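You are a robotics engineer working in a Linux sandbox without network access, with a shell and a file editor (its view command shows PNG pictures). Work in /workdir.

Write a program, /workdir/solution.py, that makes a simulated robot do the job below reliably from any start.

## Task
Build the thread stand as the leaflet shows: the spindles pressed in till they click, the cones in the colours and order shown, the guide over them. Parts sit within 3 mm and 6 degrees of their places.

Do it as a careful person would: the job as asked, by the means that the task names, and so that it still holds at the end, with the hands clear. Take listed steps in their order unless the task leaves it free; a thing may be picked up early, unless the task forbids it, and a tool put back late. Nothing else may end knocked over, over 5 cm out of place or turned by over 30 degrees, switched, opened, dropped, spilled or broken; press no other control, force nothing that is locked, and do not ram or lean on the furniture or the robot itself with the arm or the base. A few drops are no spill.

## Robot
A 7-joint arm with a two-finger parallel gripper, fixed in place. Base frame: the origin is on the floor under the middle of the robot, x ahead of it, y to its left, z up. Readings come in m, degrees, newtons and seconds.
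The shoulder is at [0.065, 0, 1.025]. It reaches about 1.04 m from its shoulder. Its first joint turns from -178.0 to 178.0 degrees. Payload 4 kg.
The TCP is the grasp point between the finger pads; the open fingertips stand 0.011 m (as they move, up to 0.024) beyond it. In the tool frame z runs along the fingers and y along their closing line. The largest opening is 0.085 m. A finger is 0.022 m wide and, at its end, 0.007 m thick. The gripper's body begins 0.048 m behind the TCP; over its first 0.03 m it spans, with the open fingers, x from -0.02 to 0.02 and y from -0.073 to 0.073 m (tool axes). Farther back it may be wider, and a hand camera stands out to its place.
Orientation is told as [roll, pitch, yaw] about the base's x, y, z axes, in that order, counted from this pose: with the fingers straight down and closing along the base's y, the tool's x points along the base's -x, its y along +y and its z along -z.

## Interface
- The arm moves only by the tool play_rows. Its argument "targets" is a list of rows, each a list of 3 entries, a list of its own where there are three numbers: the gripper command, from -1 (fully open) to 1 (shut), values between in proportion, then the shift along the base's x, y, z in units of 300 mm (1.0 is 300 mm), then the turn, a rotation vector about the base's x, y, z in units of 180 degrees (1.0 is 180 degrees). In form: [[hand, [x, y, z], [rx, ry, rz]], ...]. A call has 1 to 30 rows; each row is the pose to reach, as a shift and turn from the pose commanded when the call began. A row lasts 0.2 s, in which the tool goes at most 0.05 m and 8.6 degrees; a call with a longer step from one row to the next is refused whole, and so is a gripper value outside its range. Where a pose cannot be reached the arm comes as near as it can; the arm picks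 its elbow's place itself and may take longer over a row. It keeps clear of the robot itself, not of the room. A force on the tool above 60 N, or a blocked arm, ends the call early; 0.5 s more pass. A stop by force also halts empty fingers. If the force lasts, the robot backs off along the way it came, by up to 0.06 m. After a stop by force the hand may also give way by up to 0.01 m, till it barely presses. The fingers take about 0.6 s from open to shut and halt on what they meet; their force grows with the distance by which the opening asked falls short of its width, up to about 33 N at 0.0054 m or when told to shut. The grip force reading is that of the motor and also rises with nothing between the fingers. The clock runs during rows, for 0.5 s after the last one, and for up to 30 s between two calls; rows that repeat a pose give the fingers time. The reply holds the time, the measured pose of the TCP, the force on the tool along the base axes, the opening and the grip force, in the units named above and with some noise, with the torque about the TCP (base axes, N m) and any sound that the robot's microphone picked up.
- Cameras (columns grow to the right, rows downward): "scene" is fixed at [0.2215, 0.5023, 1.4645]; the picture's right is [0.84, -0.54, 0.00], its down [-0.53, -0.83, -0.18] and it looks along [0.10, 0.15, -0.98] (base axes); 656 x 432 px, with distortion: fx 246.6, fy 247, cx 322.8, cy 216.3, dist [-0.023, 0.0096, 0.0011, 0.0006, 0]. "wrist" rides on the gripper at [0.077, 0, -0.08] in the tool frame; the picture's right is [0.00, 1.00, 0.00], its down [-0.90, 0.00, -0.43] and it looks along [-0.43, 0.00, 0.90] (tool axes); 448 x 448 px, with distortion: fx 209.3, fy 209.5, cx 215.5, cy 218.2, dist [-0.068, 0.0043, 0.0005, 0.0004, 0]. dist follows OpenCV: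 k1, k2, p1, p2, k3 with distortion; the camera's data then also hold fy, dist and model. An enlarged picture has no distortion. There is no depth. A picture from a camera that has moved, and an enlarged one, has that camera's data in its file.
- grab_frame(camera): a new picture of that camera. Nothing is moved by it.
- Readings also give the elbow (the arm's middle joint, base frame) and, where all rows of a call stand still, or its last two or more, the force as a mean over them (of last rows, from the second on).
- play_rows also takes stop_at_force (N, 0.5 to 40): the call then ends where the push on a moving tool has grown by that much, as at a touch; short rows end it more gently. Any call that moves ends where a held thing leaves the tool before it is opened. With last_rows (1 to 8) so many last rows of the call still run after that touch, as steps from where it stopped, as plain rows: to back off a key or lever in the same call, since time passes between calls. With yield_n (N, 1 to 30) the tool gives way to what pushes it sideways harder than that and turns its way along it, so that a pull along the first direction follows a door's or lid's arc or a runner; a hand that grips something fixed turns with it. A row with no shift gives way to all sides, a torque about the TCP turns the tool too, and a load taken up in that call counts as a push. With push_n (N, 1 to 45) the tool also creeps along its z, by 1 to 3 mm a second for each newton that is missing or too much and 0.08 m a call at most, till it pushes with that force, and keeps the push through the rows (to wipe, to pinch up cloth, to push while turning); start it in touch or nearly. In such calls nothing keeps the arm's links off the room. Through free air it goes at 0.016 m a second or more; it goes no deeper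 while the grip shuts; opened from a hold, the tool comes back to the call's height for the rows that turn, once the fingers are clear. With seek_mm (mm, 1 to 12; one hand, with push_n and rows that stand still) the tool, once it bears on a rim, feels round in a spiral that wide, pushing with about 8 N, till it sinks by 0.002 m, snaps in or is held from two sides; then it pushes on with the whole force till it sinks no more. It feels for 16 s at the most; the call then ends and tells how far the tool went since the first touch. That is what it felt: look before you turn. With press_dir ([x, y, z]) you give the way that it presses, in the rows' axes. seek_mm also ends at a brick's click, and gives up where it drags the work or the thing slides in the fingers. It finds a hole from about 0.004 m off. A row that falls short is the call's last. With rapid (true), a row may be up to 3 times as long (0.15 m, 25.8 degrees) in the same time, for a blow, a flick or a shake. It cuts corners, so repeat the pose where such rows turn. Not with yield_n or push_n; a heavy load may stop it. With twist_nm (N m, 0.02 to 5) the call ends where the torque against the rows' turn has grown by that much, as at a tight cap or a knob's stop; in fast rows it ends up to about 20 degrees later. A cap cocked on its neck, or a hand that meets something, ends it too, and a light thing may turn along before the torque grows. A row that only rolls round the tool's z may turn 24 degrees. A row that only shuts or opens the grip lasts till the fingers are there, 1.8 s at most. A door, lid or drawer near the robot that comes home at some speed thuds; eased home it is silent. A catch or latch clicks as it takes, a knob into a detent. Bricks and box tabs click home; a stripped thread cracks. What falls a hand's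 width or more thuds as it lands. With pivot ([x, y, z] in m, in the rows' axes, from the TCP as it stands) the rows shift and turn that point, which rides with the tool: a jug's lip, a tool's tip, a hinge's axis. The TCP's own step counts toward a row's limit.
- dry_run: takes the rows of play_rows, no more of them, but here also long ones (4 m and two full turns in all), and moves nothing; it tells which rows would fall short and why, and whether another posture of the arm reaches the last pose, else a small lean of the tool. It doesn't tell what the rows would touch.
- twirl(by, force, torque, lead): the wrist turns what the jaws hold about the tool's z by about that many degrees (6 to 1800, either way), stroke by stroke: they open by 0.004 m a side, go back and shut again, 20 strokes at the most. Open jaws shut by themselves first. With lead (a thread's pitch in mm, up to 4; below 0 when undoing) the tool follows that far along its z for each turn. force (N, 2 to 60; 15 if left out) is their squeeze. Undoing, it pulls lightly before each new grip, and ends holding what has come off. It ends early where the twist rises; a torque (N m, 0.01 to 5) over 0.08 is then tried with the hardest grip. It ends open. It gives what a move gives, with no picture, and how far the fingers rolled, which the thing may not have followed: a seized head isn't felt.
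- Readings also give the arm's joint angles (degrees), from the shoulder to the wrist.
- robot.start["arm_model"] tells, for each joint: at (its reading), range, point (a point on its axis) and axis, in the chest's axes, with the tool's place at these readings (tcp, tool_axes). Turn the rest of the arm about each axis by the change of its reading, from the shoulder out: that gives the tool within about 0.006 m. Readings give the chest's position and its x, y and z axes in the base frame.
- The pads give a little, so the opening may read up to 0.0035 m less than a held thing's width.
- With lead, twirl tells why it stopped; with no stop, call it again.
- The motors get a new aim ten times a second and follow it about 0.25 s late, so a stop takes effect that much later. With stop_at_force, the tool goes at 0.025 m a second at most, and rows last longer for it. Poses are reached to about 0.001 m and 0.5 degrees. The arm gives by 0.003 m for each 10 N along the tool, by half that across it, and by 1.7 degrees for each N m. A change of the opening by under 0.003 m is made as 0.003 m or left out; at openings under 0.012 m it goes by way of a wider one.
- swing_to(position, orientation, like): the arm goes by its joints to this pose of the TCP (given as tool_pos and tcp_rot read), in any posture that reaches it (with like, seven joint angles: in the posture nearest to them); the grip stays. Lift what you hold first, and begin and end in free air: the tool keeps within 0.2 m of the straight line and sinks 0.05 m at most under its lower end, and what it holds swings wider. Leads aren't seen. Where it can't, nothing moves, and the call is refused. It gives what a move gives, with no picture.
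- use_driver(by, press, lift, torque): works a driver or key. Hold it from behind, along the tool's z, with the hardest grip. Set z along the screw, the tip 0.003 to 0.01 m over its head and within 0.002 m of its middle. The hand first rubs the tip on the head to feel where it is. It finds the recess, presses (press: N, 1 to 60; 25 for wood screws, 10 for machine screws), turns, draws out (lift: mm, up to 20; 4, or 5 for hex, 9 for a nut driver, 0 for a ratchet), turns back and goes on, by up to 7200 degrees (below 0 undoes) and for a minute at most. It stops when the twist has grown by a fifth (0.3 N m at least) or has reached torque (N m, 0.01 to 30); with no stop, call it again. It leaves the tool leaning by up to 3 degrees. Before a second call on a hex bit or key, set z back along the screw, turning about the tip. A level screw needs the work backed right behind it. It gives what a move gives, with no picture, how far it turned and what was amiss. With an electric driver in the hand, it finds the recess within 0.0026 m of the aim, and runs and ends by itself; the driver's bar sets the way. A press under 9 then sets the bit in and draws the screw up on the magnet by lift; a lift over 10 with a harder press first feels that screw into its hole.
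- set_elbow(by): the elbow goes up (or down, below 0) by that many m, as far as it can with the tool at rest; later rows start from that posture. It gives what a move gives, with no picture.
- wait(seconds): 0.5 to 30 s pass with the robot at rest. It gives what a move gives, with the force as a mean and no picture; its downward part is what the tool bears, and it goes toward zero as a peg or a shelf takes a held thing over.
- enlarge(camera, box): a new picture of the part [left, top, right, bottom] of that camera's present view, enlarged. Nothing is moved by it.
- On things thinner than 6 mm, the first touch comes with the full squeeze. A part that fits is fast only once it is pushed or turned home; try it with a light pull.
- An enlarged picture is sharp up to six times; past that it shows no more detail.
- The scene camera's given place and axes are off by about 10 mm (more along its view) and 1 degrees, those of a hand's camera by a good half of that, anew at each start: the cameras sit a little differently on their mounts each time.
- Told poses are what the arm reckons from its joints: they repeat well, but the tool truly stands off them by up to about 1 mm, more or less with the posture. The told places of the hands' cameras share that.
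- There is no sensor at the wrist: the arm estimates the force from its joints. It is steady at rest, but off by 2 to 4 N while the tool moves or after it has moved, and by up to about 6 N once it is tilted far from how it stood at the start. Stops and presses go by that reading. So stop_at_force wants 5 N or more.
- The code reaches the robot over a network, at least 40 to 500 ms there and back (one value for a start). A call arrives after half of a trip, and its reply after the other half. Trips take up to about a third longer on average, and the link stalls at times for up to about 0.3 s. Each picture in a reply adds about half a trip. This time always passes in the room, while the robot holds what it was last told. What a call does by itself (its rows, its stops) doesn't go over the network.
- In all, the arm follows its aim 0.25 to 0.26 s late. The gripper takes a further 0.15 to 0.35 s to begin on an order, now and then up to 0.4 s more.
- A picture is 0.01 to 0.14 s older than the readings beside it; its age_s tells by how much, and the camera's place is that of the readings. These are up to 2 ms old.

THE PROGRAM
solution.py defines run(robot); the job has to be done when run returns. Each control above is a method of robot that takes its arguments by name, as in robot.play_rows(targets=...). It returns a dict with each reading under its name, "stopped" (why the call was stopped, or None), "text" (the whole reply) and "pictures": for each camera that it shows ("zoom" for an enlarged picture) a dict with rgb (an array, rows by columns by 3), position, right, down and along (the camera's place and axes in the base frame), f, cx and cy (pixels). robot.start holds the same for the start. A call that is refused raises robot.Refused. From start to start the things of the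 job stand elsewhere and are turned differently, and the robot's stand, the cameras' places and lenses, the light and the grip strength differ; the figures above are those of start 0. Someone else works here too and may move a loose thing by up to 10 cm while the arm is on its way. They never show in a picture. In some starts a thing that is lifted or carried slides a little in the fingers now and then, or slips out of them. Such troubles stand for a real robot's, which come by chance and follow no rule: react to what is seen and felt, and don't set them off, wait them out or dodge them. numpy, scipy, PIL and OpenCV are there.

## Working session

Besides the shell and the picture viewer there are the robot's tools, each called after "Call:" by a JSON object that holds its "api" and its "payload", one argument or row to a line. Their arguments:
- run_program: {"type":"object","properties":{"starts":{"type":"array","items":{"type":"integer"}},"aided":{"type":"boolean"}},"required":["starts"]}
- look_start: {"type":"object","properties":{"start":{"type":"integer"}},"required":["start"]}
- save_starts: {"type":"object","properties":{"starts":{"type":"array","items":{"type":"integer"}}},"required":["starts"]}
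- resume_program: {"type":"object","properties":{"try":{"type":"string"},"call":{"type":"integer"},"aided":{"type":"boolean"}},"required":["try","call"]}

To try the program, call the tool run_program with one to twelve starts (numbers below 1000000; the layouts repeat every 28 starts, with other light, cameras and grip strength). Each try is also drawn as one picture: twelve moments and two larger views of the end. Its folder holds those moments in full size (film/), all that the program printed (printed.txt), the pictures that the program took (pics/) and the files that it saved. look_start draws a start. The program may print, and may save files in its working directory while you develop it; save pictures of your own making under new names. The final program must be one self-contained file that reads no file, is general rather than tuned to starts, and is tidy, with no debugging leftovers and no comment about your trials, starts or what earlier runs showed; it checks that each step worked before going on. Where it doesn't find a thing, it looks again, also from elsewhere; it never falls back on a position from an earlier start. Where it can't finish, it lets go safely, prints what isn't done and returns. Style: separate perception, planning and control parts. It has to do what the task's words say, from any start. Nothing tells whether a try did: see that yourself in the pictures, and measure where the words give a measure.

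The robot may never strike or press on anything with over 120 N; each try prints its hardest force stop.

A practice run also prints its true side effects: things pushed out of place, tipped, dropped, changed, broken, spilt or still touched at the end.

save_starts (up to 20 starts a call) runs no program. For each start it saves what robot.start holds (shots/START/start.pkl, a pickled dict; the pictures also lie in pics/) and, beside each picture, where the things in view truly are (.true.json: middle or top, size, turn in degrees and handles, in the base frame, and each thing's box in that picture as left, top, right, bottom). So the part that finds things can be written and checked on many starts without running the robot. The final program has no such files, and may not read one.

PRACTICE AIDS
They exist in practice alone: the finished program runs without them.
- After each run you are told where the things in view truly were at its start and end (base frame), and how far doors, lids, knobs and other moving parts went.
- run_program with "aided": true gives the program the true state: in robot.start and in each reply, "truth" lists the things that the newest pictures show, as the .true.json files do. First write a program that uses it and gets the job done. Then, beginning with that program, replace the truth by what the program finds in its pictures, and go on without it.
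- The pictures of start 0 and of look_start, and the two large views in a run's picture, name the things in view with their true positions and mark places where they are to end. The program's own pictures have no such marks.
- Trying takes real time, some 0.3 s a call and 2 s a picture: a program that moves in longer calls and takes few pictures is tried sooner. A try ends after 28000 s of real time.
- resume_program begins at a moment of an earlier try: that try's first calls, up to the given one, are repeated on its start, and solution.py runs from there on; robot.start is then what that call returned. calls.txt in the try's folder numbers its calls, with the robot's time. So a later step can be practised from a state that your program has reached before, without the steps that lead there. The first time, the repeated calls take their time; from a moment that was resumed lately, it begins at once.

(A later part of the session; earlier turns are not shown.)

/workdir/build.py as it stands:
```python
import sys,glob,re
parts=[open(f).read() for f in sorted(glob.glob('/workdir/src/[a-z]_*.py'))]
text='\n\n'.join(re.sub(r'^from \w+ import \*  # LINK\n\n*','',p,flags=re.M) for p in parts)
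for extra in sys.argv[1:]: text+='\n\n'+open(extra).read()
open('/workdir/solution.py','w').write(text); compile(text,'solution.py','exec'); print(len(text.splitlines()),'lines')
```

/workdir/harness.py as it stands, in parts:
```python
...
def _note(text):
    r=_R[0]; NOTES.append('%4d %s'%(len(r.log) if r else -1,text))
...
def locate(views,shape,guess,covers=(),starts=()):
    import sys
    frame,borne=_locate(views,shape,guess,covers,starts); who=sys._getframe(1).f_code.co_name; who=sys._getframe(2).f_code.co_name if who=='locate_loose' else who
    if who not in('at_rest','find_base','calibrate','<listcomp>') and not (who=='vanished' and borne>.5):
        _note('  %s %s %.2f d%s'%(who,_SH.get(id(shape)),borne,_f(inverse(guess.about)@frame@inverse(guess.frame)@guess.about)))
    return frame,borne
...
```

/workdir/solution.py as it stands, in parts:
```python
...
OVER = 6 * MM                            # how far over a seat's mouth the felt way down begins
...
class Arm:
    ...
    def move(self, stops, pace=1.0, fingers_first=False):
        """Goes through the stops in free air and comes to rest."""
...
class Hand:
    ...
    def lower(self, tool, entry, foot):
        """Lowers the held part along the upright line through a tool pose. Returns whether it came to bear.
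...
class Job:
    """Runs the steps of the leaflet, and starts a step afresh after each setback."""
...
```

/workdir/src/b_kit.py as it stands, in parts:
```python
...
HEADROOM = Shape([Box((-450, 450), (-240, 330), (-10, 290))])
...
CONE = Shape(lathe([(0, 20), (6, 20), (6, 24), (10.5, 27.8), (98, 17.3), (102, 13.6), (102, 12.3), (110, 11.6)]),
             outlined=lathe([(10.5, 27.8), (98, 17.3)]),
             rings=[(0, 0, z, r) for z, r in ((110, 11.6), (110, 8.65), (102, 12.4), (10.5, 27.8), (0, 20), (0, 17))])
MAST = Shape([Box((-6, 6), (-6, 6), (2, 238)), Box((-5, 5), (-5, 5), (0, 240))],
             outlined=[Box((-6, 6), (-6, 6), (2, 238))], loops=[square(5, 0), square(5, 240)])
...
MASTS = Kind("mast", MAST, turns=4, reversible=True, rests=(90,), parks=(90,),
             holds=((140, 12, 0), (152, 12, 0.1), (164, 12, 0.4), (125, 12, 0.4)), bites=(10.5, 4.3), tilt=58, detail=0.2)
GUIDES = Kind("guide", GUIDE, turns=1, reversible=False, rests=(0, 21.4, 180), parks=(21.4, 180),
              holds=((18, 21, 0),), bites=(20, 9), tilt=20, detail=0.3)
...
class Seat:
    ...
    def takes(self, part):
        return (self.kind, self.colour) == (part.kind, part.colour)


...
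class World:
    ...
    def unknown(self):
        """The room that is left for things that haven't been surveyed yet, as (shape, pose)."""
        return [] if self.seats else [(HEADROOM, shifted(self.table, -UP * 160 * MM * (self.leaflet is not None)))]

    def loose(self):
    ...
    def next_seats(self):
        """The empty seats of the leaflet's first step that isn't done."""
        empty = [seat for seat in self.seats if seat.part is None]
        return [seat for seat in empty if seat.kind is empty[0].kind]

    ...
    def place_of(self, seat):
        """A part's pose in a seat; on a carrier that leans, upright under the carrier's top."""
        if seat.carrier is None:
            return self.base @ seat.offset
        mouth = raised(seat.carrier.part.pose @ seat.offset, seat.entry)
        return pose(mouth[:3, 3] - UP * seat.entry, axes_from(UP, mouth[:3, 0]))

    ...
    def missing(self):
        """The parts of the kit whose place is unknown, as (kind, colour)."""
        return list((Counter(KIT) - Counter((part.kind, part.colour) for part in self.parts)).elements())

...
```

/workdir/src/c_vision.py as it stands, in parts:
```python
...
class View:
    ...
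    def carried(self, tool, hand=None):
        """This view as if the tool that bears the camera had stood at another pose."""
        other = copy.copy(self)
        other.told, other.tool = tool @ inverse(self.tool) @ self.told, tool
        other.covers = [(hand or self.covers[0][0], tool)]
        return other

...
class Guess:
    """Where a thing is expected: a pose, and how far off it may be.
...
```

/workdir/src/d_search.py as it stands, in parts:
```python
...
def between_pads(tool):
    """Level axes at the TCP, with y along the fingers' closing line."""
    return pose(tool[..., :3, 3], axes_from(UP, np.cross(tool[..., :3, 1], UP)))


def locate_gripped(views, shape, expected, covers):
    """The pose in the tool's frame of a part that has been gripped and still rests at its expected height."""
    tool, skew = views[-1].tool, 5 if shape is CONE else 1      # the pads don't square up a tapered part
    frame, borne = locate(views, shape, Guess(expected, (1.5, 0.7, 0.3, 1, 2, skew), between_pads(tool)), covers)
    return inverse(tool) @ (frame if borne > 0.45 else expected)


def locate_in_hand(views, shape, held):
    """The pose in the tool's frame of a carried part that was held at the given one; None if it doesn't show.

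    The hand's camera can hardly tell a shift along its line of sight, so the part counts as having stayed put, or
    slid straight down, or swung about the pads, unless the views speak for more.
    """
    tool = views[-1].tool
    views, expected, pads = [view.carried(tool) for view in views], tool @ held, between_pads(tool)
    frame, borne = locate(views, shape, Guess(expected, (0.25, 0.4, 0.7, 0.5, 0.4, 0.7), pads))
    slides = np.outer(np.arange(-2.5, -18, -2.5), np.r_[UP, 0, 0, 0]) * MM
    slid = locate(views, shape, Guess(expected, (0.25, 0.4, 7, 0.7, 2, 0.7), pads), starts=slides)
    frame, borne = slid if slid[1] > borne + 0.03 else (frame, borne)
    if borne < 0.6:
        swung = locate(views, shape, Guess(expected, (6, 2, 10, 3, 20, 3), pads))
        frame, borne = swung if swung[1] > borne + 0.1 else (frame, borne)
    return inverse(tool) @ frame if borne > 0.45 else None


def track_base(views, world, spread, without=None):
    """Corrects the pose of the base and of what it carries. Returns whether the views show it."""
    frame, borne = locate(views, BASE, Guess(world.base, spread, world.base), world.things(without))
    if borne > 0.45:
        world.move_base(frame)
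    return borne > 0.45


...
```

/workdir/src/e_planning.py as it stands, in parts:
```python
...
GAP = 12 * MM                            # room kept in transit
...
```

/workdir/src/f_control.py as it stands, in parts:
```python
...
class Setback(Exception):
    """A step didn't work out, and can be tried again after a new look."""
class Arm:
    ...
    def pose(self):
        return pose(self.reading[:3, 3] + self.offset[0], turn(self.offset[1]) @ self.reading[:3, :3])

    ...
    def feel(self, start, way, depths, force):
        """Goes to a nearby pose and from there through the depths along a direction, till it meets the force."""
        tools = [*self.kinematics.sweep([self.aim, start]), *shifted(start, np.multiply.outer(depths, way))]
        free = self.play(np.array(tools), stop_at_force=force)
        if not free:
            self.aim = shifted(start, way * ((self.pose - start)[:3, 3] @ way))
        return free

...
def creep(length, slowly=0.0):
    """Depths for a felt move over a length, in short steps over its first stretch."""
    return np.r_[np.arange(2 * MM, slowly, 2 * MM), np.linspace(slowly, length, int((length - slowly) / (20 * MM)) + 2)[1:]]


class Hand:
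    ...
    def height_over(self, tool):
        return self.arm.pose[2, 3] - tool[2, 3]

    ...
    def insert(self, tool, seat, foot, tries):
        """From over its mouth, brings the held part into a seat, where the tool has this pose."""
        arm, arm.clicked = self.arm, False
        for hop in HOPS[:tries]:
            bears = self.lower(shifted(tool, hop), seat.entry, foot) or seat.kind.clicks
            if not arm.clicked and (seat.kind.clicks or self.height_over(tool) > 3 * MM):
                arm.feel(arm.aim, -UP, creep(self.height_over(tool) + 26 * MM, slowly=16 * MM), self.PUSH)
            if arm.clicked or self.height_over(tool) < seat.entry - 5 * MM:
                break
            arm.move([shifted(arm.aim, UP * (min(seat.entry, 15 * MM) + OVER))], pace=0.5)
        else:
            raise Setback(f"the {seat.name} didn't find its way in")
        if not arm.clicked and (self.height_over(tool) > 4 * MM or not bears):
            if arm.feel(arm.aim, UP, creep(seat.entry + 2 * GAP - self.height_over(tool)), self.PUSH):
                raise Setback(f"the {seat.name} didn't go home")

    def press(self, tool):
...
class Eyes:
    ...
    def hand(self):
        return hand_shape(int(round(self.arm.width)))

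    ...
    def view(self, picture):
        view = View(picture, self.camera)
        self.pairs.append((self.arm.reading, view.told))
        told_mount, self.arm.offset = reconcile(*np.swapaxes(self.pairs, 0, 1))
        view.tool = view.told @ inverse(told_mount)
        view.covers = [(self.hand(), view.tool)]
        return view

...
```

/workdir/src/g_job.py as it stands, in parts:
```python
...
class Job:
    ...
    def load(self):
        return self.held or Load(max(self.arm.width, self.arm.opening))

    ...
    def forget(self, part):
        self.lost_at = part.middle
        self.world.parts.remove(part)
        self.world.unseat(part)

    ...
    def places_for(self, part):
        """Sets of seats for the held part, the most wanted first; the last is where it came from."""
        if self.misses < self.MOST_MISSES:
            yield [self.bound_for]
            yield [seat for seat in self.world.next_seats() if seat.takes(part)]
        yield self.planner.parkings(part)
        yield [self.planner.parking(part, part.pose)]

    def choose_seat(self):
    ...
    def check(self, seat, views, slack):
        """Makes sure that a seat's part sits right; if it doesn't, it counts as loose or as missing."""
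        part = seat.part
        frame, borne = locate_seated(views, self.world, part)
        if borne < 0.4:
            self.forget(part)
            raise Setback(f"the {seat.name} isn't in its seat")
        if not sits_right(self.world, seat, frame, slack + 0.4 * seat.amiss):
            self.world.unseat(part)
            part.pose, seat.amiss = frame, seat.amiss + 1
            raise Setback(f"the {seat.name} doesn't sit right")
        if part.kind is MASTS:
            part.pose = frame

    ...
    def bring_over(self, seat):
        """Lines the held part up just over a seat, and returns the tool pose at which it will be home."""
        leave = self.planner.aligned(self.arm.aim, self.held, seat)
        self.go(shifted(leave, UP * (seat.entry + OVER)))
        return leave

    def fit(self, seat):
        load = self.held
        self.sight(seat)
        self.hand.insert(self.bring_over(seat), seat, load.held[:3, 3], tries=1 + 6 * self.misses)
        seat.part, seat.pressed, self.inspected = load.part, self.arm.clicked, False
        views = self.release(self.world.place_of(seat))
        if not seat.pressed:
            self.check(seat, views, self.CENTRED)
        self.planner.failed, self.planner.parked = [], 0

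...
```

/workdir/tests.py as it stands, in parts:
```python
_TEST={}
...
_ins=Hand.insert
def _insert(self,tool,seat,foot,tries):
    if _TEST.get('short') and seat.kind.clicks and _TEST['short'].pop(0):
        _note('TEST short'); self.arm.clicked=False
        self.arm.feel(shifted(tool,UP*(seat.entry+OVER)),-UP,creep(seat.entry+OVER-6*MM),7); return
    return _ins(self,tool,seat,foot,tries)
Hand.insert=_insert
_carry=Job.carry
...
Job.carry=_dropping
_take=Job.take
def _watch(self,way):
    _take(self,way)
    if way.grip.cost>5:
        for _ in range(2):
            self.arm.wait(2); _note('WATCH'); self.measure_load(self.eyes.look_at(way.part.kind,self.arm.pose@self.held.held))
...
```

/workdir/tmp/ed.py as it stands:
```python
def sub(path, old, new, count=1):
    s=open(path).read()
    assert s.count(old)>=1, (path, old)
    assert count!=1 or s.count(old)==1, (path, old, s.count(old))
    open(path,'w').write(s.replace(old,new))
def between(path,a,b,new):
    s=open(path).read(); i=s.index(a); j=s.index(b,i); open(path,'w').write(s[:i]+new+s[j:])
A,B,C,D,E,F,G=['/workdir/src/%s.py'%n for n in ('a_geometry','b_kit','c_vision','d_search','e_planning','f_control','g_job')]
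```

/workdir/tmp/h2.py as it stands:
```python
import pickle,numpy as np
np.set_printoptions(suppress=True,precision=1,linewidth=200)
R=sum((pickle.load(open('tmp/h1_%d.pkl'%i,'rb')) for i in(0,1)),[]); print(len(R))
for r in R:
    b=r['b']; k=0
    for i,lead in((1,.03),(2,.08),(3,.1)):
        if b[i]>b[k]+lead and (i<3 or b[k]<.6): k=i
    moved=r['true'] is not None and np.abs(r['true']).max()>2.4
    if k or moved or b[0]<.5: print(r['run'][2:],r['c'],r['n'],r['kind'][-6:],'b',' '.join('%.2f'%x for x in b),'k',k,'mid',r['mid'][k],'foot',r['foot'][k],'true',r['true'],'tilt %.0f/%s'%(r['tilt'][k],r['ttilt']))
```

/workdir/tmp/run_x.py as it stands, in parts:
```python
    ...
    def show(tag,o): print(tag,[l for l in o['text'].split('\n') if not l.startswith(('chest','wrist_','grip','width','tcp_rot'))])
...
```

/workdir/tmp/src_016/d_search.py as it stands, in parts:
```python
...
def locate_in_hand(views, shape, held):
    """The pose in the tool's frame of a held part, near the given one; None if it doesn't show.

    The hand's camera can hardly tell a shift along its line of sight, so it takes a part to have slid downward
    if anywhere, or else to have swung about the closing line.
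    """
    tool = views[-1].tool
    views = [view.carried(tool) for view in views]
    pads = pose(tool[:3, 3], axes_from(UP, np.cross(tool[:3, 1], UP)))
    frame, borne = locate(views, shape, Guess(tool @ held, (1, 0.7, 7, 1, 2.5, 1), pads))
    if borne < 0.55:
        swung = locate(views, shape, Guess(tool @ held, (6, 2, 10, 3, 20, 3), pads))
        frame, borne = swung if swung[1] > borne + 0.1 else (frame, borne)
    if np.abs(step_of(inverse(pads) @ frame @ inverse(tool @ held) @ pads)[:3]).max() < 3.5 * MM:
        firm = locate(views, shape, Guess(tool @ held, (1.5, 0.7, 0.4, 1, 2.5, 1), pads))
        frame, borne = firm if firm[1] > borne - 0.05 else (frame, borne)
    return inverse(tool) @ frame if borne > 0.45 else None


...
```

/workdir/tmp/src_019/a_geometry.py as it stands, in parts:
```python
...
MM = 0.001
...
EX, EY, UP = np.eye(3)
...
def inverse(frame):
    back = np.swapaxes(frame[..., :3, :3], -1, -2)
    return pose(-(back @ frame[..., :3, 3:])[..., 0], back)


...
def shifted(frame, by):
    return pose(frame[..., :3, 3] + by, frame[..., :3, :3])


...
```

```bash
cd /workdir && cat tmp/h1.py && cat src/c_vision.py
```

```text
from lg import *
import glob
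SP=[(0.25,0.4,0.7,0.5,0.4,0.7),(0.25,0.4,7,0.7,2,0.7),(2,1.5,7,2,2,1),(6,2,10,3,20,3)]
NAME={'spindle':SPINDLES,'cone holder':HOLDERS,'cone':CONES,'guide':GUIDES}
out=[]
for d in sorted(glob.glob('runs/02[012]_start*'))[int(sys.argv[1])::2]:
    run=d[5:]; N=[(int(l[:4]),l[5:].strip()) for l in open(d+'/notes.txt') if l[:4].strip().isdigit()]
    cam=camera_of(run); views_of(run,[],cam); import lg; st,L=lg._L[run]
    for g,txt in N:
        if not txt.startswith('locate_gripped'): continue
        name=txt.split(' d[')[0].rsplit(' ',1)[0][15:]
        if name not in NAME: continue
        kind=NAME[name]; end=min([c for c,t in N if c>g and (t.startswith('lower') or 'SETBACK' in t)],default=0)
        ih=sorted({c for c,t in N if t.startswith('locate_in_hand') and g<c<=end})[:2]
        if not ih: continue
        def truth(c,T):
            ts=[t for t in L[c-1][2]['truth'] if kind_of(t) is kind]
            t=min(ts,key=lambda t:np.linalg.norm(t['centre']-T[:3,3]),default=None)
            return t if t and np.linalg.norm(t['centre']-T[:3,3])<.07 else None
        vs=views_of(run,[g-1,g],cam); tool=vs[-1].tool; t=truth(g-1,tool)
        if t is None or t['tilt']>3: continue
        f=true_pose(t); pads=between_pads(tool)
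        f=locate(vs,kind.shape,Guess(f,(1.5,1.5,.4,.7,.7,1),apply(f,kind.shape.middle)))[0]; held=inverse(tool)@f; c0=apply(inverse(tool),t['centre'])
        for n,c in enumerate(ih):
            cs=[c-1,c] if n==0 else [i for i in range(ih[0]+1,c+1) if L[i-1][0] in('grab_frame','enlarge')]
            vs=views_of(run,cs,cam); tool=vs[-1].tool; vs=[v.carried(tool) for v in vs]; pads=between_pads(tool); ex=tool@held
            t=truth([c for c in cs if L[c-1][0]=='grab_frame'][-1],tool)
            slides=np.outer(np.arange(-2.5,-18,-2.5),np.r_[UP,0,0,0])*MM
            R=[locate(vs,kind.shape,Guess(ex,sp,pads),starts=slides if i in(1,2) else ()) for i,sp in enumerate(SP)]
            P=pads[:3,:3].T
            out.append(dict(run=run,c=c,n=n,kind=name,b=[r[1] for r in R],mid=[P@apply(r[0]-ex,kind.shape.middle)/MM for r in R],foot=[P@(r[0]-ex)[:3,3]/MM for r in R],
                 tilt=[angle_between(r[0][:3,2],UP)/DEG for r in R],true=None if t is None else P@(t['centre']-apply(tool,c0))/MM,ttilt=t and t['tilt']))
    pickle.dump(out,open('tmp/h1_%s.pkl'%sys.argv[1],'wb')); print(run,len(out),flush=True)
from b_kit import *  # LINK

# ======================================================================================================
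# Perception
# ======================================================================================================


@dataclass
class Camera:
    """A camera: the correction (in its own frame) of the pose that is told for it, and the logs of white paper in it."""
    mount: np.ndarray = field(default_factory=lambda: np.eye(4))
    white: np.ndarray = None


class View:
    """One picture and what it takes to relate its pixels to the room."""

    def __init__(self, picture, camera):
        left, _, right = np.linalg.svd(np.column_stack([picture["right"], picture["down"], picture["along"]]))
        self.told = pose(picture["position"], left @ right)
        self.camera = camera
        self.tool, self.covers = None, []    # for the hand's camera: the tool's pose, and what moves with it
        self.earlier = None                  # an earlier view from the same place
        self.focal = np.array([picture["f"], picture.get("fy", picture["f"])], float)
        self.centre = np.array([picture["cx"], picture["cy"]], float) - 0.5
        self.distortion = np.array(picture.get("dist", np.zeros(5)), float)
        self.rgb = np.asarray(picture["rgb"], np.float32)
        self.size = np.array(self.rgb.shape[1::-1])
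        self.tone = cv2.GaussianBlur(255 * (self.rgb / 255) ** 0.75, (0, 0), 0.7)
        self.edge_maps = {}

    @property
    def pose(self):
        return self.told @ self.camera.mount

    @property
    def eye(self):
        return self.pose[:3, 3]

    def carried(self, tool, hand=None):
        """This view as if the tool that bears the camera had stood at another pose."""
        other = copy.copy(self)
        other.told, other.tool = tool @ inverse(self.tool) @ self.told, tool
        other.covers = [(hand or self.covers[0][0], tool)]
        return other

    def project(self, points):
        """Pixels of points; those beside or behind the camera fall far outside the picture."""
        local = (points - self.eye) @ self.pose[:3, :3]
        x, y = np.moveaxis(np.clip(local[..., :2] / np.maximum(local[..., 2:], 1e-6), -1.9, 1.9), -1, 0)
        k1, k2, p1, p2, k3 = self.distortion
        r2 = x * x + y * y
        gain = 1 + np.minimum(r2, 3) * (k1 + np.minimum(r2, 3) * (k2 + r2 * k3))
        bent = [x * gain + 2 * p1 * x * y + p2 * (r2 + 2 * x * x), y * gain + p1 * (r2 + 2 * y * y) + 2 * p2 * x * y]
        return np.stack(bent, axis=-1) * self.focal + self.centre

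    def on_level(self, pixels, height):
        """The points at a height that show at these pixels."""
        matrix = np.array([[self.focal[0], 0, self.centre[0]], [0, self.focal[1], self.centre[1]], [0, 0, 1]])
        flat = cv2.undistortPoints(np.asarray(pixels, float).reshape(-1, 1, 2), matrix, self.distortion)[:, 0]
        rays = np.c_[flat, np.ones(len(flat))] @ self.pose[:3, :3].T
        return self.eye + rays * (height - self.eye[2]) / np.minimum(rays[:, 2:], -1e-3)

    def frames(self, pixels, border=2):
        return ((pixels >= border) & (pixels <= self.size - 1 - border)).all(-1)

    def pixel_size(self, point):
        return np.linalg.norm(point - self.eye) / self.focal[0]

    def shows(self, points, covers=()):
        """Which points lie in the picture, clear of the hand and of the given (shape, pose) pairs."""
        shown = self.frames(self.project(points))
        for shape, frame in [*self.covers, *covers]:
            rays, to_middle = points - self.eye, apply(frame, shape.middle) - self.eye
            nearest = np.clip(rays @ to_middle / (rays ** 2).sum(-1), 0, 1)[..., None] * rays
            doubtful = shown & (np.linalg.norm(nearest - to_middle, axis=-1) < shape.radius)
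            if doubtful.any():
                back = inverse(frame)
                shown[doubtful] = ~shape.hides(apply(back, self.eye), apply(back, points[doubtful]), 0.4 * MM)
        return shown

    def sample(self, image, pixels):
        """Values of an image-sized array at pixels, which may be stacked in any way."""
        x, y = np.moveaxis(np.clip(np.rint(pixels), 0, self.size - 1).astype(int), -1, 0)
        return image[y, x]

    @cached_property
    def grain(self):
        """Per pixel, the way across the edge there as a complex number of twice its angle, near 0 in flat places."""
        slope = cv2.Sobel(self.tone, cv2.CV_32F, 1, 0) / 8 + 1j * cv2.Sobel(self.tone, cv2.CV_32F, 0, 1) / 8
        doubled, power = (slope ** 2).sum(-1), (np.abs(slope) ** 2).sum(-1)
        real, imaginary, power = (cv2.GaussianBlur(a, (0, 0), 0.8) for a in (doubled.real, doubled.imag, power))
        return (real + 1j * imaginary) / (power + 12)

    @cached_property
    def logs(self):
        return np.log(cv2.GaussianBlur(self.rgb, (0, 0), 0.8) + 6)

    @cached_property
    def relief(self):
        """Per pixel, how much it stands out from its surroundings."""
        return np.abs(self.logs - np.log(cv2.medianBlur(np.uint8(self.rgb), 15) + np.float32(6))).max(-1)

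    def novel(self, height):
        """Which pixels show a narrow thing, near a height, that the earlier view doesn't show."""
        if self.earlier is None:
            return np.zeros(self.relief.shape, bool)
        pixels = np.stack(np.meshgrid(*map(np.arange, self.size)), axis=-1)
        there = self.earlier.project(self.on_level(pixels, height)).reshape(pixels.shape)
        return self.relief - self.earlier.sample(cv2.dilate(self.earlier.relief, np.ones((3, 3))), there) > 0.07

    @cached_property
    def edge_fits(self):
        """For each of twelve ways across and each pixel, how clearly an edge lies there, from 0 to 255."""
        fits = ((self.grain * np.exp(-1j * k * np.pi / 6)).real for k in range(12))
        return [np.uint8(255 * np.clip(fit, 0, 1) ** 3) for fit in fits]

    def edge_near(self, pixels, across, slack):
        """How clearly an edge with the given way across it passes within `slack` pixels, from 0 to 1."""
        slack = int(min(slack, 16))
        if slack not in self.edge_maps:
            disc = cv2.getStructuringElement(cv2.MORPH_ELLIPSE, (2 * slack + 1, 2 * slack + 1))
            self.edge_maps[slack] = np.stack([cv2.dilate(fit, disc) for fit in self.edge_fits])
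        x, y = np.moveaxis(np.clip(np.rint(pixels), 0, self.size - 1).astype(int), -1, 0)
        way = np.rint(np.arctan2(across[..., 1], across[..., 0]) * 12 / np.pi).astype(int) % 12
        return self.edge_maps[slack][way, y, x] * self.frames(pixels) / 255


class Outline:
    """The edge points of a shape at a pose that a view shows, with their pixels and the ways across them."""

    def __init__(self, view, shape, frame, covers=()):
        eye = apply(inverse(frame), view.eye)
        local, ways = shape.edges(eye)
        facing = ~shape.hides(eye, local.reshape(-1, 3), -0.4 * MM).reshape(local.shape[:2])
        shown = facing.copy()
        shown[facing] = view.shows(apply(frame, local[facing]), covers)
        gaps = np.linalg.norm(np.diff(view.project(apply(frame, local)), axis=1), axis=-1).mean(1)
        stride = np.ceil(np.maximum(shown.sum(1) / 18, 2 / (gaps + 1e-6))).astype(int)[:, None]
        kept = shown & (np.cumsum(shown, axis=1) % stride == stride // 2)
        self.view, self.share, self.local = view, shown.sum() / max(facing.sum(), 1), local[kept]
        points = apply(frame, self.local)
        self.pixels = view.project(points)
        self.along = unit(view.project(points + ways[kept] @ frame[:3, :3].T * 1e-4) - self.pixels)
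        self.across = self.along[:, ::-1] * (1, -1)
        self.pixel_size = view.pixel_size(apply(frame, shape.middle))
        self.offsets = self.strengths = None

    def seek(self, reach):
        """Notes for each point the strongest edges of the picture that run its way within reach (m)."""
        span = int(np.clip(reach / self.pixel_size, 2, 40))
        steps = np.arange(-span - 1, span + 1.1, 0.5)
        strip = (self.pixels[:, None, None] + self.across[:, None, None] * steps[:, None, None]
                 + self.along[:, None, None] * np.array([-1.2, 0, 1.2])[:, None]).astype(np.float32)
        strip = strip.reshape(len(strip), -1, 2)
        tones = cv2.remap(self.view.tone, strip, None, cv2.INTER_LINEAR, borderMode=cv2.BORDER_REPLICATE)
        tones = tones.reshape(len(strip), len(steps), 3, 3)
        rise = np.linalg.norm((tones[:, 2:] - tones[:, :-2]).mean(2), axis=-1)
        drift = np.linalg.norm(tones[:, 1:-1, 2] - tones[:, 1:-1, 0], axis=-1) / 2.4
        before, here, after = rise[:, :-2], rise[:, 1:-1], rise[:, 2:]
        peaks = np.where((here >= before) & (here > after) & (here > 2.5 + 1.5 * drift[:, 1:-1]), here, 0)
        places = steps[2:-2] + 0.25 * np.clip((before - after) / np.minimum(before - 2 * here + after, -1e-6), -2, 2)
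        best = np.argsort(-peaks, axis=1)[:, :4]
        self.offsets, self.strengths = np.take_along_axis(places, best, 1), np.take_along_axis(peaks, best, 1)

    def misfit(self, frame, tolerance):
        """Per point: its place, its distance from the likeliest edge (pixels), that distance's gradient, a weight."""
        points = apply(frame, self.local)
        moved = self.view.project(points[None] + np.vstack([np.zeros(3), np.eye(3) * 1e-5])[:, None])
        across = ((moved - self.pixels) * self.across).sum(-1)
        errors = across[0][:, None] - self.offsets
        scale = max(tolerance / self.pixel_size, 0.45)
        weights = np.sqrt(self.strengths / (self.strengths + 25)) / (1 + (errors / scale) ** 2) ** 2
        pick = np.arange(len(points)), weights.argmax(1)
        noise = np.hypot(0.5 * scale, 0.15 * MM / self.pixel_size)
        return points, errors[pick], (across[1:] - across[0]).T / 1e-5, weights[pick] / (2 * noise) ** 2

    def support(self):
        """Per point, how well the picture bears it out, from -1 (an edge runs across it) to 1."""
        way = self.across[:, 0] + 1j * self.across[:, 1]
        return (self.view.sample(self.view.grain, self.pixels) * np.conj(way) ** 2).real


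def outlines(views, shape, frame, covers=(), reach=None):
    found = [Outline(view, shape, frame, covers) for view in views]
    found = [outline for outline in found if len(outline.local) >= 5]
    if reach:
        for outline in found:
            outline.seek(reach)
    return found


def support(views, shape, frame, covers=()):
    """How well the views bear out a shape at a pose (0 if they don't show it), and the most of it that one shows."""
    seen = outlines(views, shape, frame, covers)
    if not seen:
        return 0.0, 0.0
    return np.concatenate([outline.support() for outline in seen]).mean(), max(outline.share for outline in seen)


class Guess:
    """Where a thing is expected: a pose, and how far off it may be.

    spread: three shifts (mm) and three turns (degrees) in the frame `about`; a point stands for level axes there.
    """

    def __init__(self, frame, spread, about):
        self.frame = frame
        self.spread = np.array(spread, float) * np.repeat([MM, DEG], 3)
        self.about = about if np.ndim(about) == 2 else pose(about)

    def at(self, steps):
        return self.about @ nudge(steps) @ inverse(self.about) @ self.frame

    def play(self, shape):
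        """About how far the shape's points may be from where they are expected."""
        arm = np.linalg.norm(apply(self.frame, shape.middle) - self.about[:3, 3]) + 0.6 * shape.radius
        return np.hypot(self.spread[:3].max(), arm * self.spread[3:].max())


def scan(views, shape, guess, covers, count=4):
    """A few distinct steps from the guess at which the shape's edges lie near edges of the views."""
    seen = outlines(views, shape, guess.frame, covers)
    random = np.random.default_rng(0)
    steps = random.normal(size=(1500, 6))
    play = guess.play(shape)
    for slack in 0.4 / 2 ** np.arange(max(3, np.log2(play / (3 * MM)))):
        frames, scores = guess.at(steps * guess.spread), -0.002 * (steps ** 2).sum(1)
        for outline in seen:
            some = slice(None, None, len(outline.local) * len(seen) // 120 + 1)
            pixels = outline.view.project(apply(frames, outline.local[some]))
            near = outline.view.edge_near(pixels, outline.across[some], slack * play / outline.pixel_size)
            scores += near.mean(1) / len(seen)
        best = distinct(steps[np.argsort(-scores)[:300]], 2 * slack, 24, guess, shape, play)
        steps = np.vstack([best, np.repeat(best, 30, axis=0) + random.normal(size=(30 * len(best), 6)) * slack])
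    return best[:count] * guess.spread


def distinct(steps, share, count, guess, shape, play):
    """The first steps, in units of the guess's spread, that put the shape at places apart from each other."""
    ends = apply(guess.at(steps * guess.spread), [shape.low, shape.high])
    kept, left = [], np.ones(len(steps), bool)
    while left.any() and len(kept) < count:
        kept.append(left.argmax())
        left &= np.linalg.norm(ends - ends[kept[-1]], axis=-1).max(1) > share * play
    return steps[kept]


def refine(views, shape, guess, covers, step, reach):
    """The step from the guess, near the given one, at which the shape's edges best match the views."""
    stiffness, axes = np.diag(1 / guess.spread ** 2), guess.about[:3, :3]
    while reach > 0.4 * MM:
        seen = outlines(views, shape, guess.at(step), covers, reach)
        for tolerance in reach * np.array([0.6, 0.4, 0.3, 0.2]):
            matrix, pull, frame = stiffness.copy(), stiffness @ step, guess.at(step)
            for outline in seen:
                points, errors, gradients, weights = outline.misfit(frame, tolerance)
                rows = np.c_[gradients @ axes, np.cross(points - apply(guess.about, step[:3]), gradients) @ axes]
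                matrix += rows.T @ (rows * weights[:, None])
                pull += rows.T @ (errors * weights)
            step = step - np.linalg.solve(matrix, pull)
        reach /= 2.2
    return step


def locate(views, shape, guess, covers=(), starts=()):
    """The pose near the guess that the views bear out best, and how well they do. starts: more steps to try."""
    reach = np.clip(0.4 * guess.play(shape), 1.2 * MM, 4 * MM)
    found = []
    for step in [np.zeros(6), *starts, *scan(views, shape, guess, covers)]:
        step = refine(views, shape, guess, covers, step, reach)
        borne = support(views, shape, guess.at(step), covers)[0]
        found.append((borne - 0.004 * ((step / guess.spread) ** 2).sum(), borne, guess.at(step)))
    _, borne, frame = max(found, key=lambda entry: entry[0])
    return frame, borne


def calibrate(views, base, covers=()):
    """Corrects the mount of the views' camera together with the base's pose, which is returned."""
    camera = views[0].camera
    stiffness = np.diag(1 / np.r_[[8 * MM] * 3, [1 * DEG] * 3, [50 * MM] * 3, 0.05 * DEG, 0.05 * DEG, 5 * DEG] ** 2)
    apart = [locate([view], BASE, Guess(base, (8, 8, 8, 0.7, 0.7, 1), base), covers)[0] for view in views]
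    for tolerances in ((30, 15, 8, 4, 2, 1), (1.5, 1, 0.6, 0.4), (0.6, 0.4, 0.3, 0.2)):
        seen = [outline for view, frame in zip(views, apart) for outline in outlines([view], BASE, frame, covers, 2 * MM)]
        for tolerance in tolerances:
            matrix = stiffness.copy()
            pull = stiffness @ np.r_[step_of(camera.mount), np.zeros(3), np.cross(UP, base[:3, 2])]
            for outline in seen:
                points, errors, gradients, weights = outline.misfit(base, tolerance * MM)
                eye, axes = outline.view.eye, outline.view.pose[:3, :3]
                rows = np.c_[-gradients @ axes, -np.cross(points - eye, gradients) @ axes,
                             gradients, np.cross(points - base[:3, 3], gradients)]
                matrix += rows.T @ (rows * weights[:, None])
                pull += rows.T @ (errors * weights)
            step = -np.linalg.solve(matrix, pull)
            camera.mount = camera.mount @ nudge(step[:6])
            base = pose(base[:3, 3] + step[6:9], turn(step[9:]) @ base[:3, :3])
        apart = [base] * len(views)
    return base


def reconcile(tools, cameras):
    """From tool poses as read and camera poses as told with them: the camera's pose in the tool's frame, and the
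    steady shift and turn (base axes) that the readings lack."""
    mount = inverse(tools[0]) @ cameras[0]
    expected = tools @ mount
    gaps = np.stack([(cameras - expected)[:, :3, 3], turn_between(expected, cameras)], axis=-1).reshape(-1, 2)
    rows = np.concatenate([tools[:, :3, :3], np.broadcast_to(np.eye(3), tools[:, :3, :3].shape)], axis=2).reshape(-1, 6)
    own, offset = np.linalg.solve(rows.T @ rows + 0.02 * np.eye(6), rows.T @ gaps).reshape(2, 3, 2).swapaxes(1, 2)
    return pose(mount[:3, 3] + own[0], turn(own[1]) @ mount[:3, :3]), offset
```

```bash
cd /workdir/tmp && cat > e_next.py <<'EOF'
from ed import *
between(D,'def locate_gripped(','def track_base(','''def locate_gripped(views, shape, expected, covers):
    """The pose in the tool's frame of a part that has been gripped and still rests at its expected height."""
    tool, skew = views[-1].tool, 5 if shape is CONE else 1      # the pads don't square up a tapered part
    pitch = 0.3 if shape is MAST else 2                         # a long part still lies on both its supports
    frame, borne = locate(views, shape, Guess(expected, (1.5, 0.7, 0.3, 1, pitch, skew), between_pads(tool)), covers)
    return inverse(tool) @ (frame if borne > 0.45 else expected)


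def locate_in_hand(views, shape, held):
    """The pose in the tool's frame of a carried part that was held at the given one; None if it doesn't show.

    The hand's camera can hardly tell a shift along its line of sight, so the part counts as having stayed put
    unless the views speak for more: that it has slid straight down, or askew, or swung about the pads.
    """
    tool = views[-1].tool
    views, expected, pads = [view.carried(tool) for view in views], tool @ held, between_pads(tool)
    frame, borne = locate(views, shape, Guess(expected, (0.25, 0.4, 0.7, 0.5, 0.4, 0.7), pads))
    slides = np.outer(np.arange(-2.5, -18, -2.5), np.r_[UP, 0, 0, 0]) * MM
    for spread, lead in (((0.25, 0.4, 7, 0.7, 2, 0.7), 0.03), ((2, 1.5, 7, 2, 2, 1), 0.08)):
        slid = locate(views, shape, Guess(expected, spread, pads), starts=slides)
        frame, borne = slid if slid[1] > borne + lead else (frame, borne)
    if borne < 0.65:
        swung = locate(views, shape, Guess(expected, (6, 2, 10, 3, 20, 3), pads))
        frame, borne = swung if swung[1] > borne + 0.1 else (frame, borne)
    return inverse(tool) @ frame if borne > 0.45 else None


''')
sub(G,'if borne < 0.4:\n            self.forget(part)','if borne < 0.55:\n            self.forget(part)')
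sub(G,'''        if self.misses < self.MOST_MISSES:
            yield [self.bound_for]
            yield [seat for seat in self.world.next_seats() if seat.takes(part)]
''','''        if self.misses < self.MOST_MISSES:
            due = [seat for seat in self.world.next_seats() if seat.takes(part)]
            if self.bound_for in due or self.bound_for not in self.world.seats:
                yield [self.bound_for]
            yield due
''')
sub(G,'''        self.hand.insert(self.bring_over(seat), seat, load.held[:3, 3], tries=1 + 6 * self.misses)
''','''        if not self.hand.insert(self.bring_over(seat), seat, load.held[:3, 3], tries=1 + 6 * self.misses):
            if seat.kind is GUIDES:
                self.forget(seat.carrier.part)
            raise Setback(f"the {seat.name} met nothing at its seat")
''')
sub(F,'''        """From over its mouth, brings the held part into a seat, where the tool has this pose."""
''','''        """From over its mouth, brings the held part into a seat, where the tool has this pose.

        Returns False, with the part lifted again, if there was nothing to bear it.
        """
''')
sub(F,'''        if not arm.clicked and (self.height_over(tool) > 4 * MM or not bears):
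            if arm.feel(arm.aim, UP, creep(seat.entry + 2 * GAP - self.height_over(tool)), self.PUSH):
                raise Setback(f"the {seat.name} didn't go home")
''','''        home = arm.clicked or (bears and self.height_over(tool) < 4 * MM)
        drawn = not home and arm.feel(arm.aim, UP, creep(seat.entry + 2 * GAP - self.height_over(tool)), self.PUSH)
        if drawn and bears:
            raise Setback(f"the {seat.name} didn't go home")
        return not drawn
''')
sub(B,'''        """The room that is left for things that haven't been surveyed yet, as (shape, pose)."""
        return [] if self.seats else [(HEADROOM, shifted(self.table, -UP * 160 * MM * (self.leaflet is not None)))]
''','''        """The room that is left for things not surveyed yet, or for a lost mast that may stand, as (shape, pose)."""
        if not self.seats:
            return [(HEADROOM, shifted(self.table, -UP * 160 * MM * (self.leaflet is not None)))]
        lost = [seat for seat in self.next_seats() if seat.kind is MASTS and (MASTS, seat.colour) in self.missing()]
        return [(MAST, self.place_of(seat)) for seat in lost]
''')
EOF
python3 e_next.py && cd .. && grep -n "borne\b" runs/022_start1[679]/notes.txt | head -3; for r in runs/02[012]_start*; do grep -h -A3 "locate_seated" $r/notes.txt | grep locate_seated; done | awk '{k=$3; b=$4; if($4=="holder"){b=$5}; print k, b}' | sort -k1,1 -k2,2n | awk '{if(c[$1]++<8) print}'; cat tmp/t15.py; cat tmp/h2.py | head -1
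```

```text
cone -0.20
cone -0.08
cone -0.08
cone -0.07
cone -0.06
cone -0.06
cone -0.03
cone -0.01
guide 0.00
guide 0.00
guide 0.00
guide 0.10
guide 0.74
guide 0.75
guide 0.76
guide 0.77
mast 0.11
mast 0.25
mast 0.27
mast 0.29
mast 0.31
mast 0.34
mast 0.41
mast 0.46
spindle -0.02
spindle 0.00
spindle 0.02
spindle 0.03
spindle 0.03
spindle 0.04
spindle 0.05
spindle 0.07
from dv import *
for f in SURVEYS[int(sys.argv[1]):int(sys.argv[2])]:
    st,w0,first,raws,zooms=scene_of(f); t0=time.time()
    lf=find_leaflet(raws,w0.base); first.camera.white=paper_white(raws,lf)
    print(f[14:-8],end='')
    w=World(w0.base,w0.base,lf); s=Search(raws,w); tt=[]
    s.find_missing(); tt=[time.time()-t0]
    txt=[]
    for p in w.parts:
        q=min([q for q in w0.parts if q.kind is p.kind and q.colour==p.colour],key=lambda q:np.linalg.norm(q.middle-p.middle))
        ang=angle_between(p.pose[:3,2],q.pose[:3,2])/DEG
        if p.kind.reversible: ang=min(ang,180-ang)
        e=np.linalg.norm(q.middle-p.middle)/MM
        if e>3 or ang>4: txt.append('%s%s %.2f/%.2f %.0f,%.0f'%('!!' if e>4 or ang>5 else '',p.colour[:3]+p.kind.name[0],*support(raws,p.kind.shape,p.pose,w.bodies(p)),e,ang))
    print('   ',' | '.join(txt),'MISSING' if w.missing() else '',[(k.name,c) for k,c in w.missing()],'%.0fs'%sum(tt))
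import pickle,numpy as np
```

```bash
cd /workdir && for r in runs/022_start*; do grep -h "locate_seated" $r/notes.txt; done | awk '{k=$3; b=$4; if($4=="holder"){k="holder"; b=$5}; print k, b}' | sort -k1,1 -k2,2n | awk '{a[$1]=a[$1]" "$2} END{for(k in a) print k, substr(a[k],1,260)}'; python3 build.py harness.py >/dev/null; (./py tmp/t15.py 0 7 > tmp/t15a.out 2>&1 &  ./py tmp/t15.py 7 14 > tmp/t15b.out 2>&1; wait); cat tmp/t15a.out tmp/t15b.out
```

```text
guide  0.10 0.75 0.77 0.78 0.79 0.79 0.79 0.79 0.81 0.83 0.83 0.83 0.84 0.85 0.86
mast  0.41 0.72 0.78 0.78 0.79 0.79 0.83 0.86
holder  -0.20 -0.07 -0.06 -0.03 -0.01 0.00 0.00 0.00 0.00 0.07 0.79 0.81 0.81 0.81 0.82 0.82 0.83 0.84 0.84 0.85 0.85 0.85 0.85 0.85 0.85 0.86 0.86 0.86 0.87 0.87 0.89 0.89 0.90 0.90 0.91 0.91 0.91 0.91 0.92 0.92 0.92 0.93
cone  0.15 0.23 0.78 0.78 0.80 0.80 0.81 0.82 0.83 0.83 0.83 0.83 0.84 0.84 0.84 0.84 0.84 0.84 0.84 0.84 0.84 0.85 0.85 0.85 0.85 0.85 0.85 0.85 0.85 0.85 0.85 0.86 0.86 0.86 0.86 0.86 0.86 0.86 0.86 0.87 0.87 0.87 0.87 0.87 0.87 0.87 0.87 0.87 0.87 0.87 0.87 0.87
012_start0      [] 19s
012_start18      [] 20s
012_start22      [] 20s
012_start6    grec 0.81/1.00 4,0 | bluc 0.86/1.00 3,0  [] 23s
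013_start1      [] 23s
013_start10      [] 22s
013_start11      [] 23s
013_start14    !!whic 0.67/0.70 9,0  [] 20s
013_start2      [] 21s
013_start27    blac 0.81/1.00 4,0  [] 22s
013_start3    redc 0.80/0.96 3,2  [] 22s
013_start4    blac 0.82/0.90 4,2  [] 22s
013_start8      [] 20s
013_start9      [] 22s
```

```bash
cd /workdir && python3 - <<'EOF'
s=open('tests.py').read()
s=s.replace("creep(seat.entry+OVER-6*MM),7); return\n","creep(seat.entry+OVER-6*MM),7); return True\n")
s=s.replace("    return _ins(self,tool,seat,foot,tries)\n","""    if seat.kind is MASTS and _TEST.get('beside'):
        off=_TEST['base']()[:3,:3]@np.array(_TEST.pop('beside'))*MM; _note('TEST beside')
        self.arm.move([shifted(tool,off+UP*(seat.entry+OVER))]); self.lower(shifted(tool,off),seat.entry,foot); return True
    return _ins(self,tool,seat,foot,tries)
""")
s=s.replace("_take=Job.take","""_check=Job.check
def _blind(self,seat,views,slack):
    if seat.kind is MASTS and _TEST.pop('blind',0): _note('TEST blind'); return
    return _check(self,seat,views,slack)
Job.check=_blind
_take=Job.take""")
s=s.replace("    _take(self,way)\n","    _TEST['base']=lambda:self.world.base\n    _take(self,way)\n")
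s=s[:s.index("_CASES=")]+'''_CASES=[((0.1856,0.4126,1.0625),dict(beside=(-21,0,0),blind=1)),
        ((0.5018,0.0077,0.9942),dict(beside=(21,0,0))),
        ((0.4998,0.0167,1.0759),dict(beside=(20,8,0),blind=1))]
'''
open('tests.py','w').write(s)
EOF
python3 build.py harness.py tests.py && python3 -c "import ast;ast.parse(open('solution.py').read())"
```

```text
2412 lines
```

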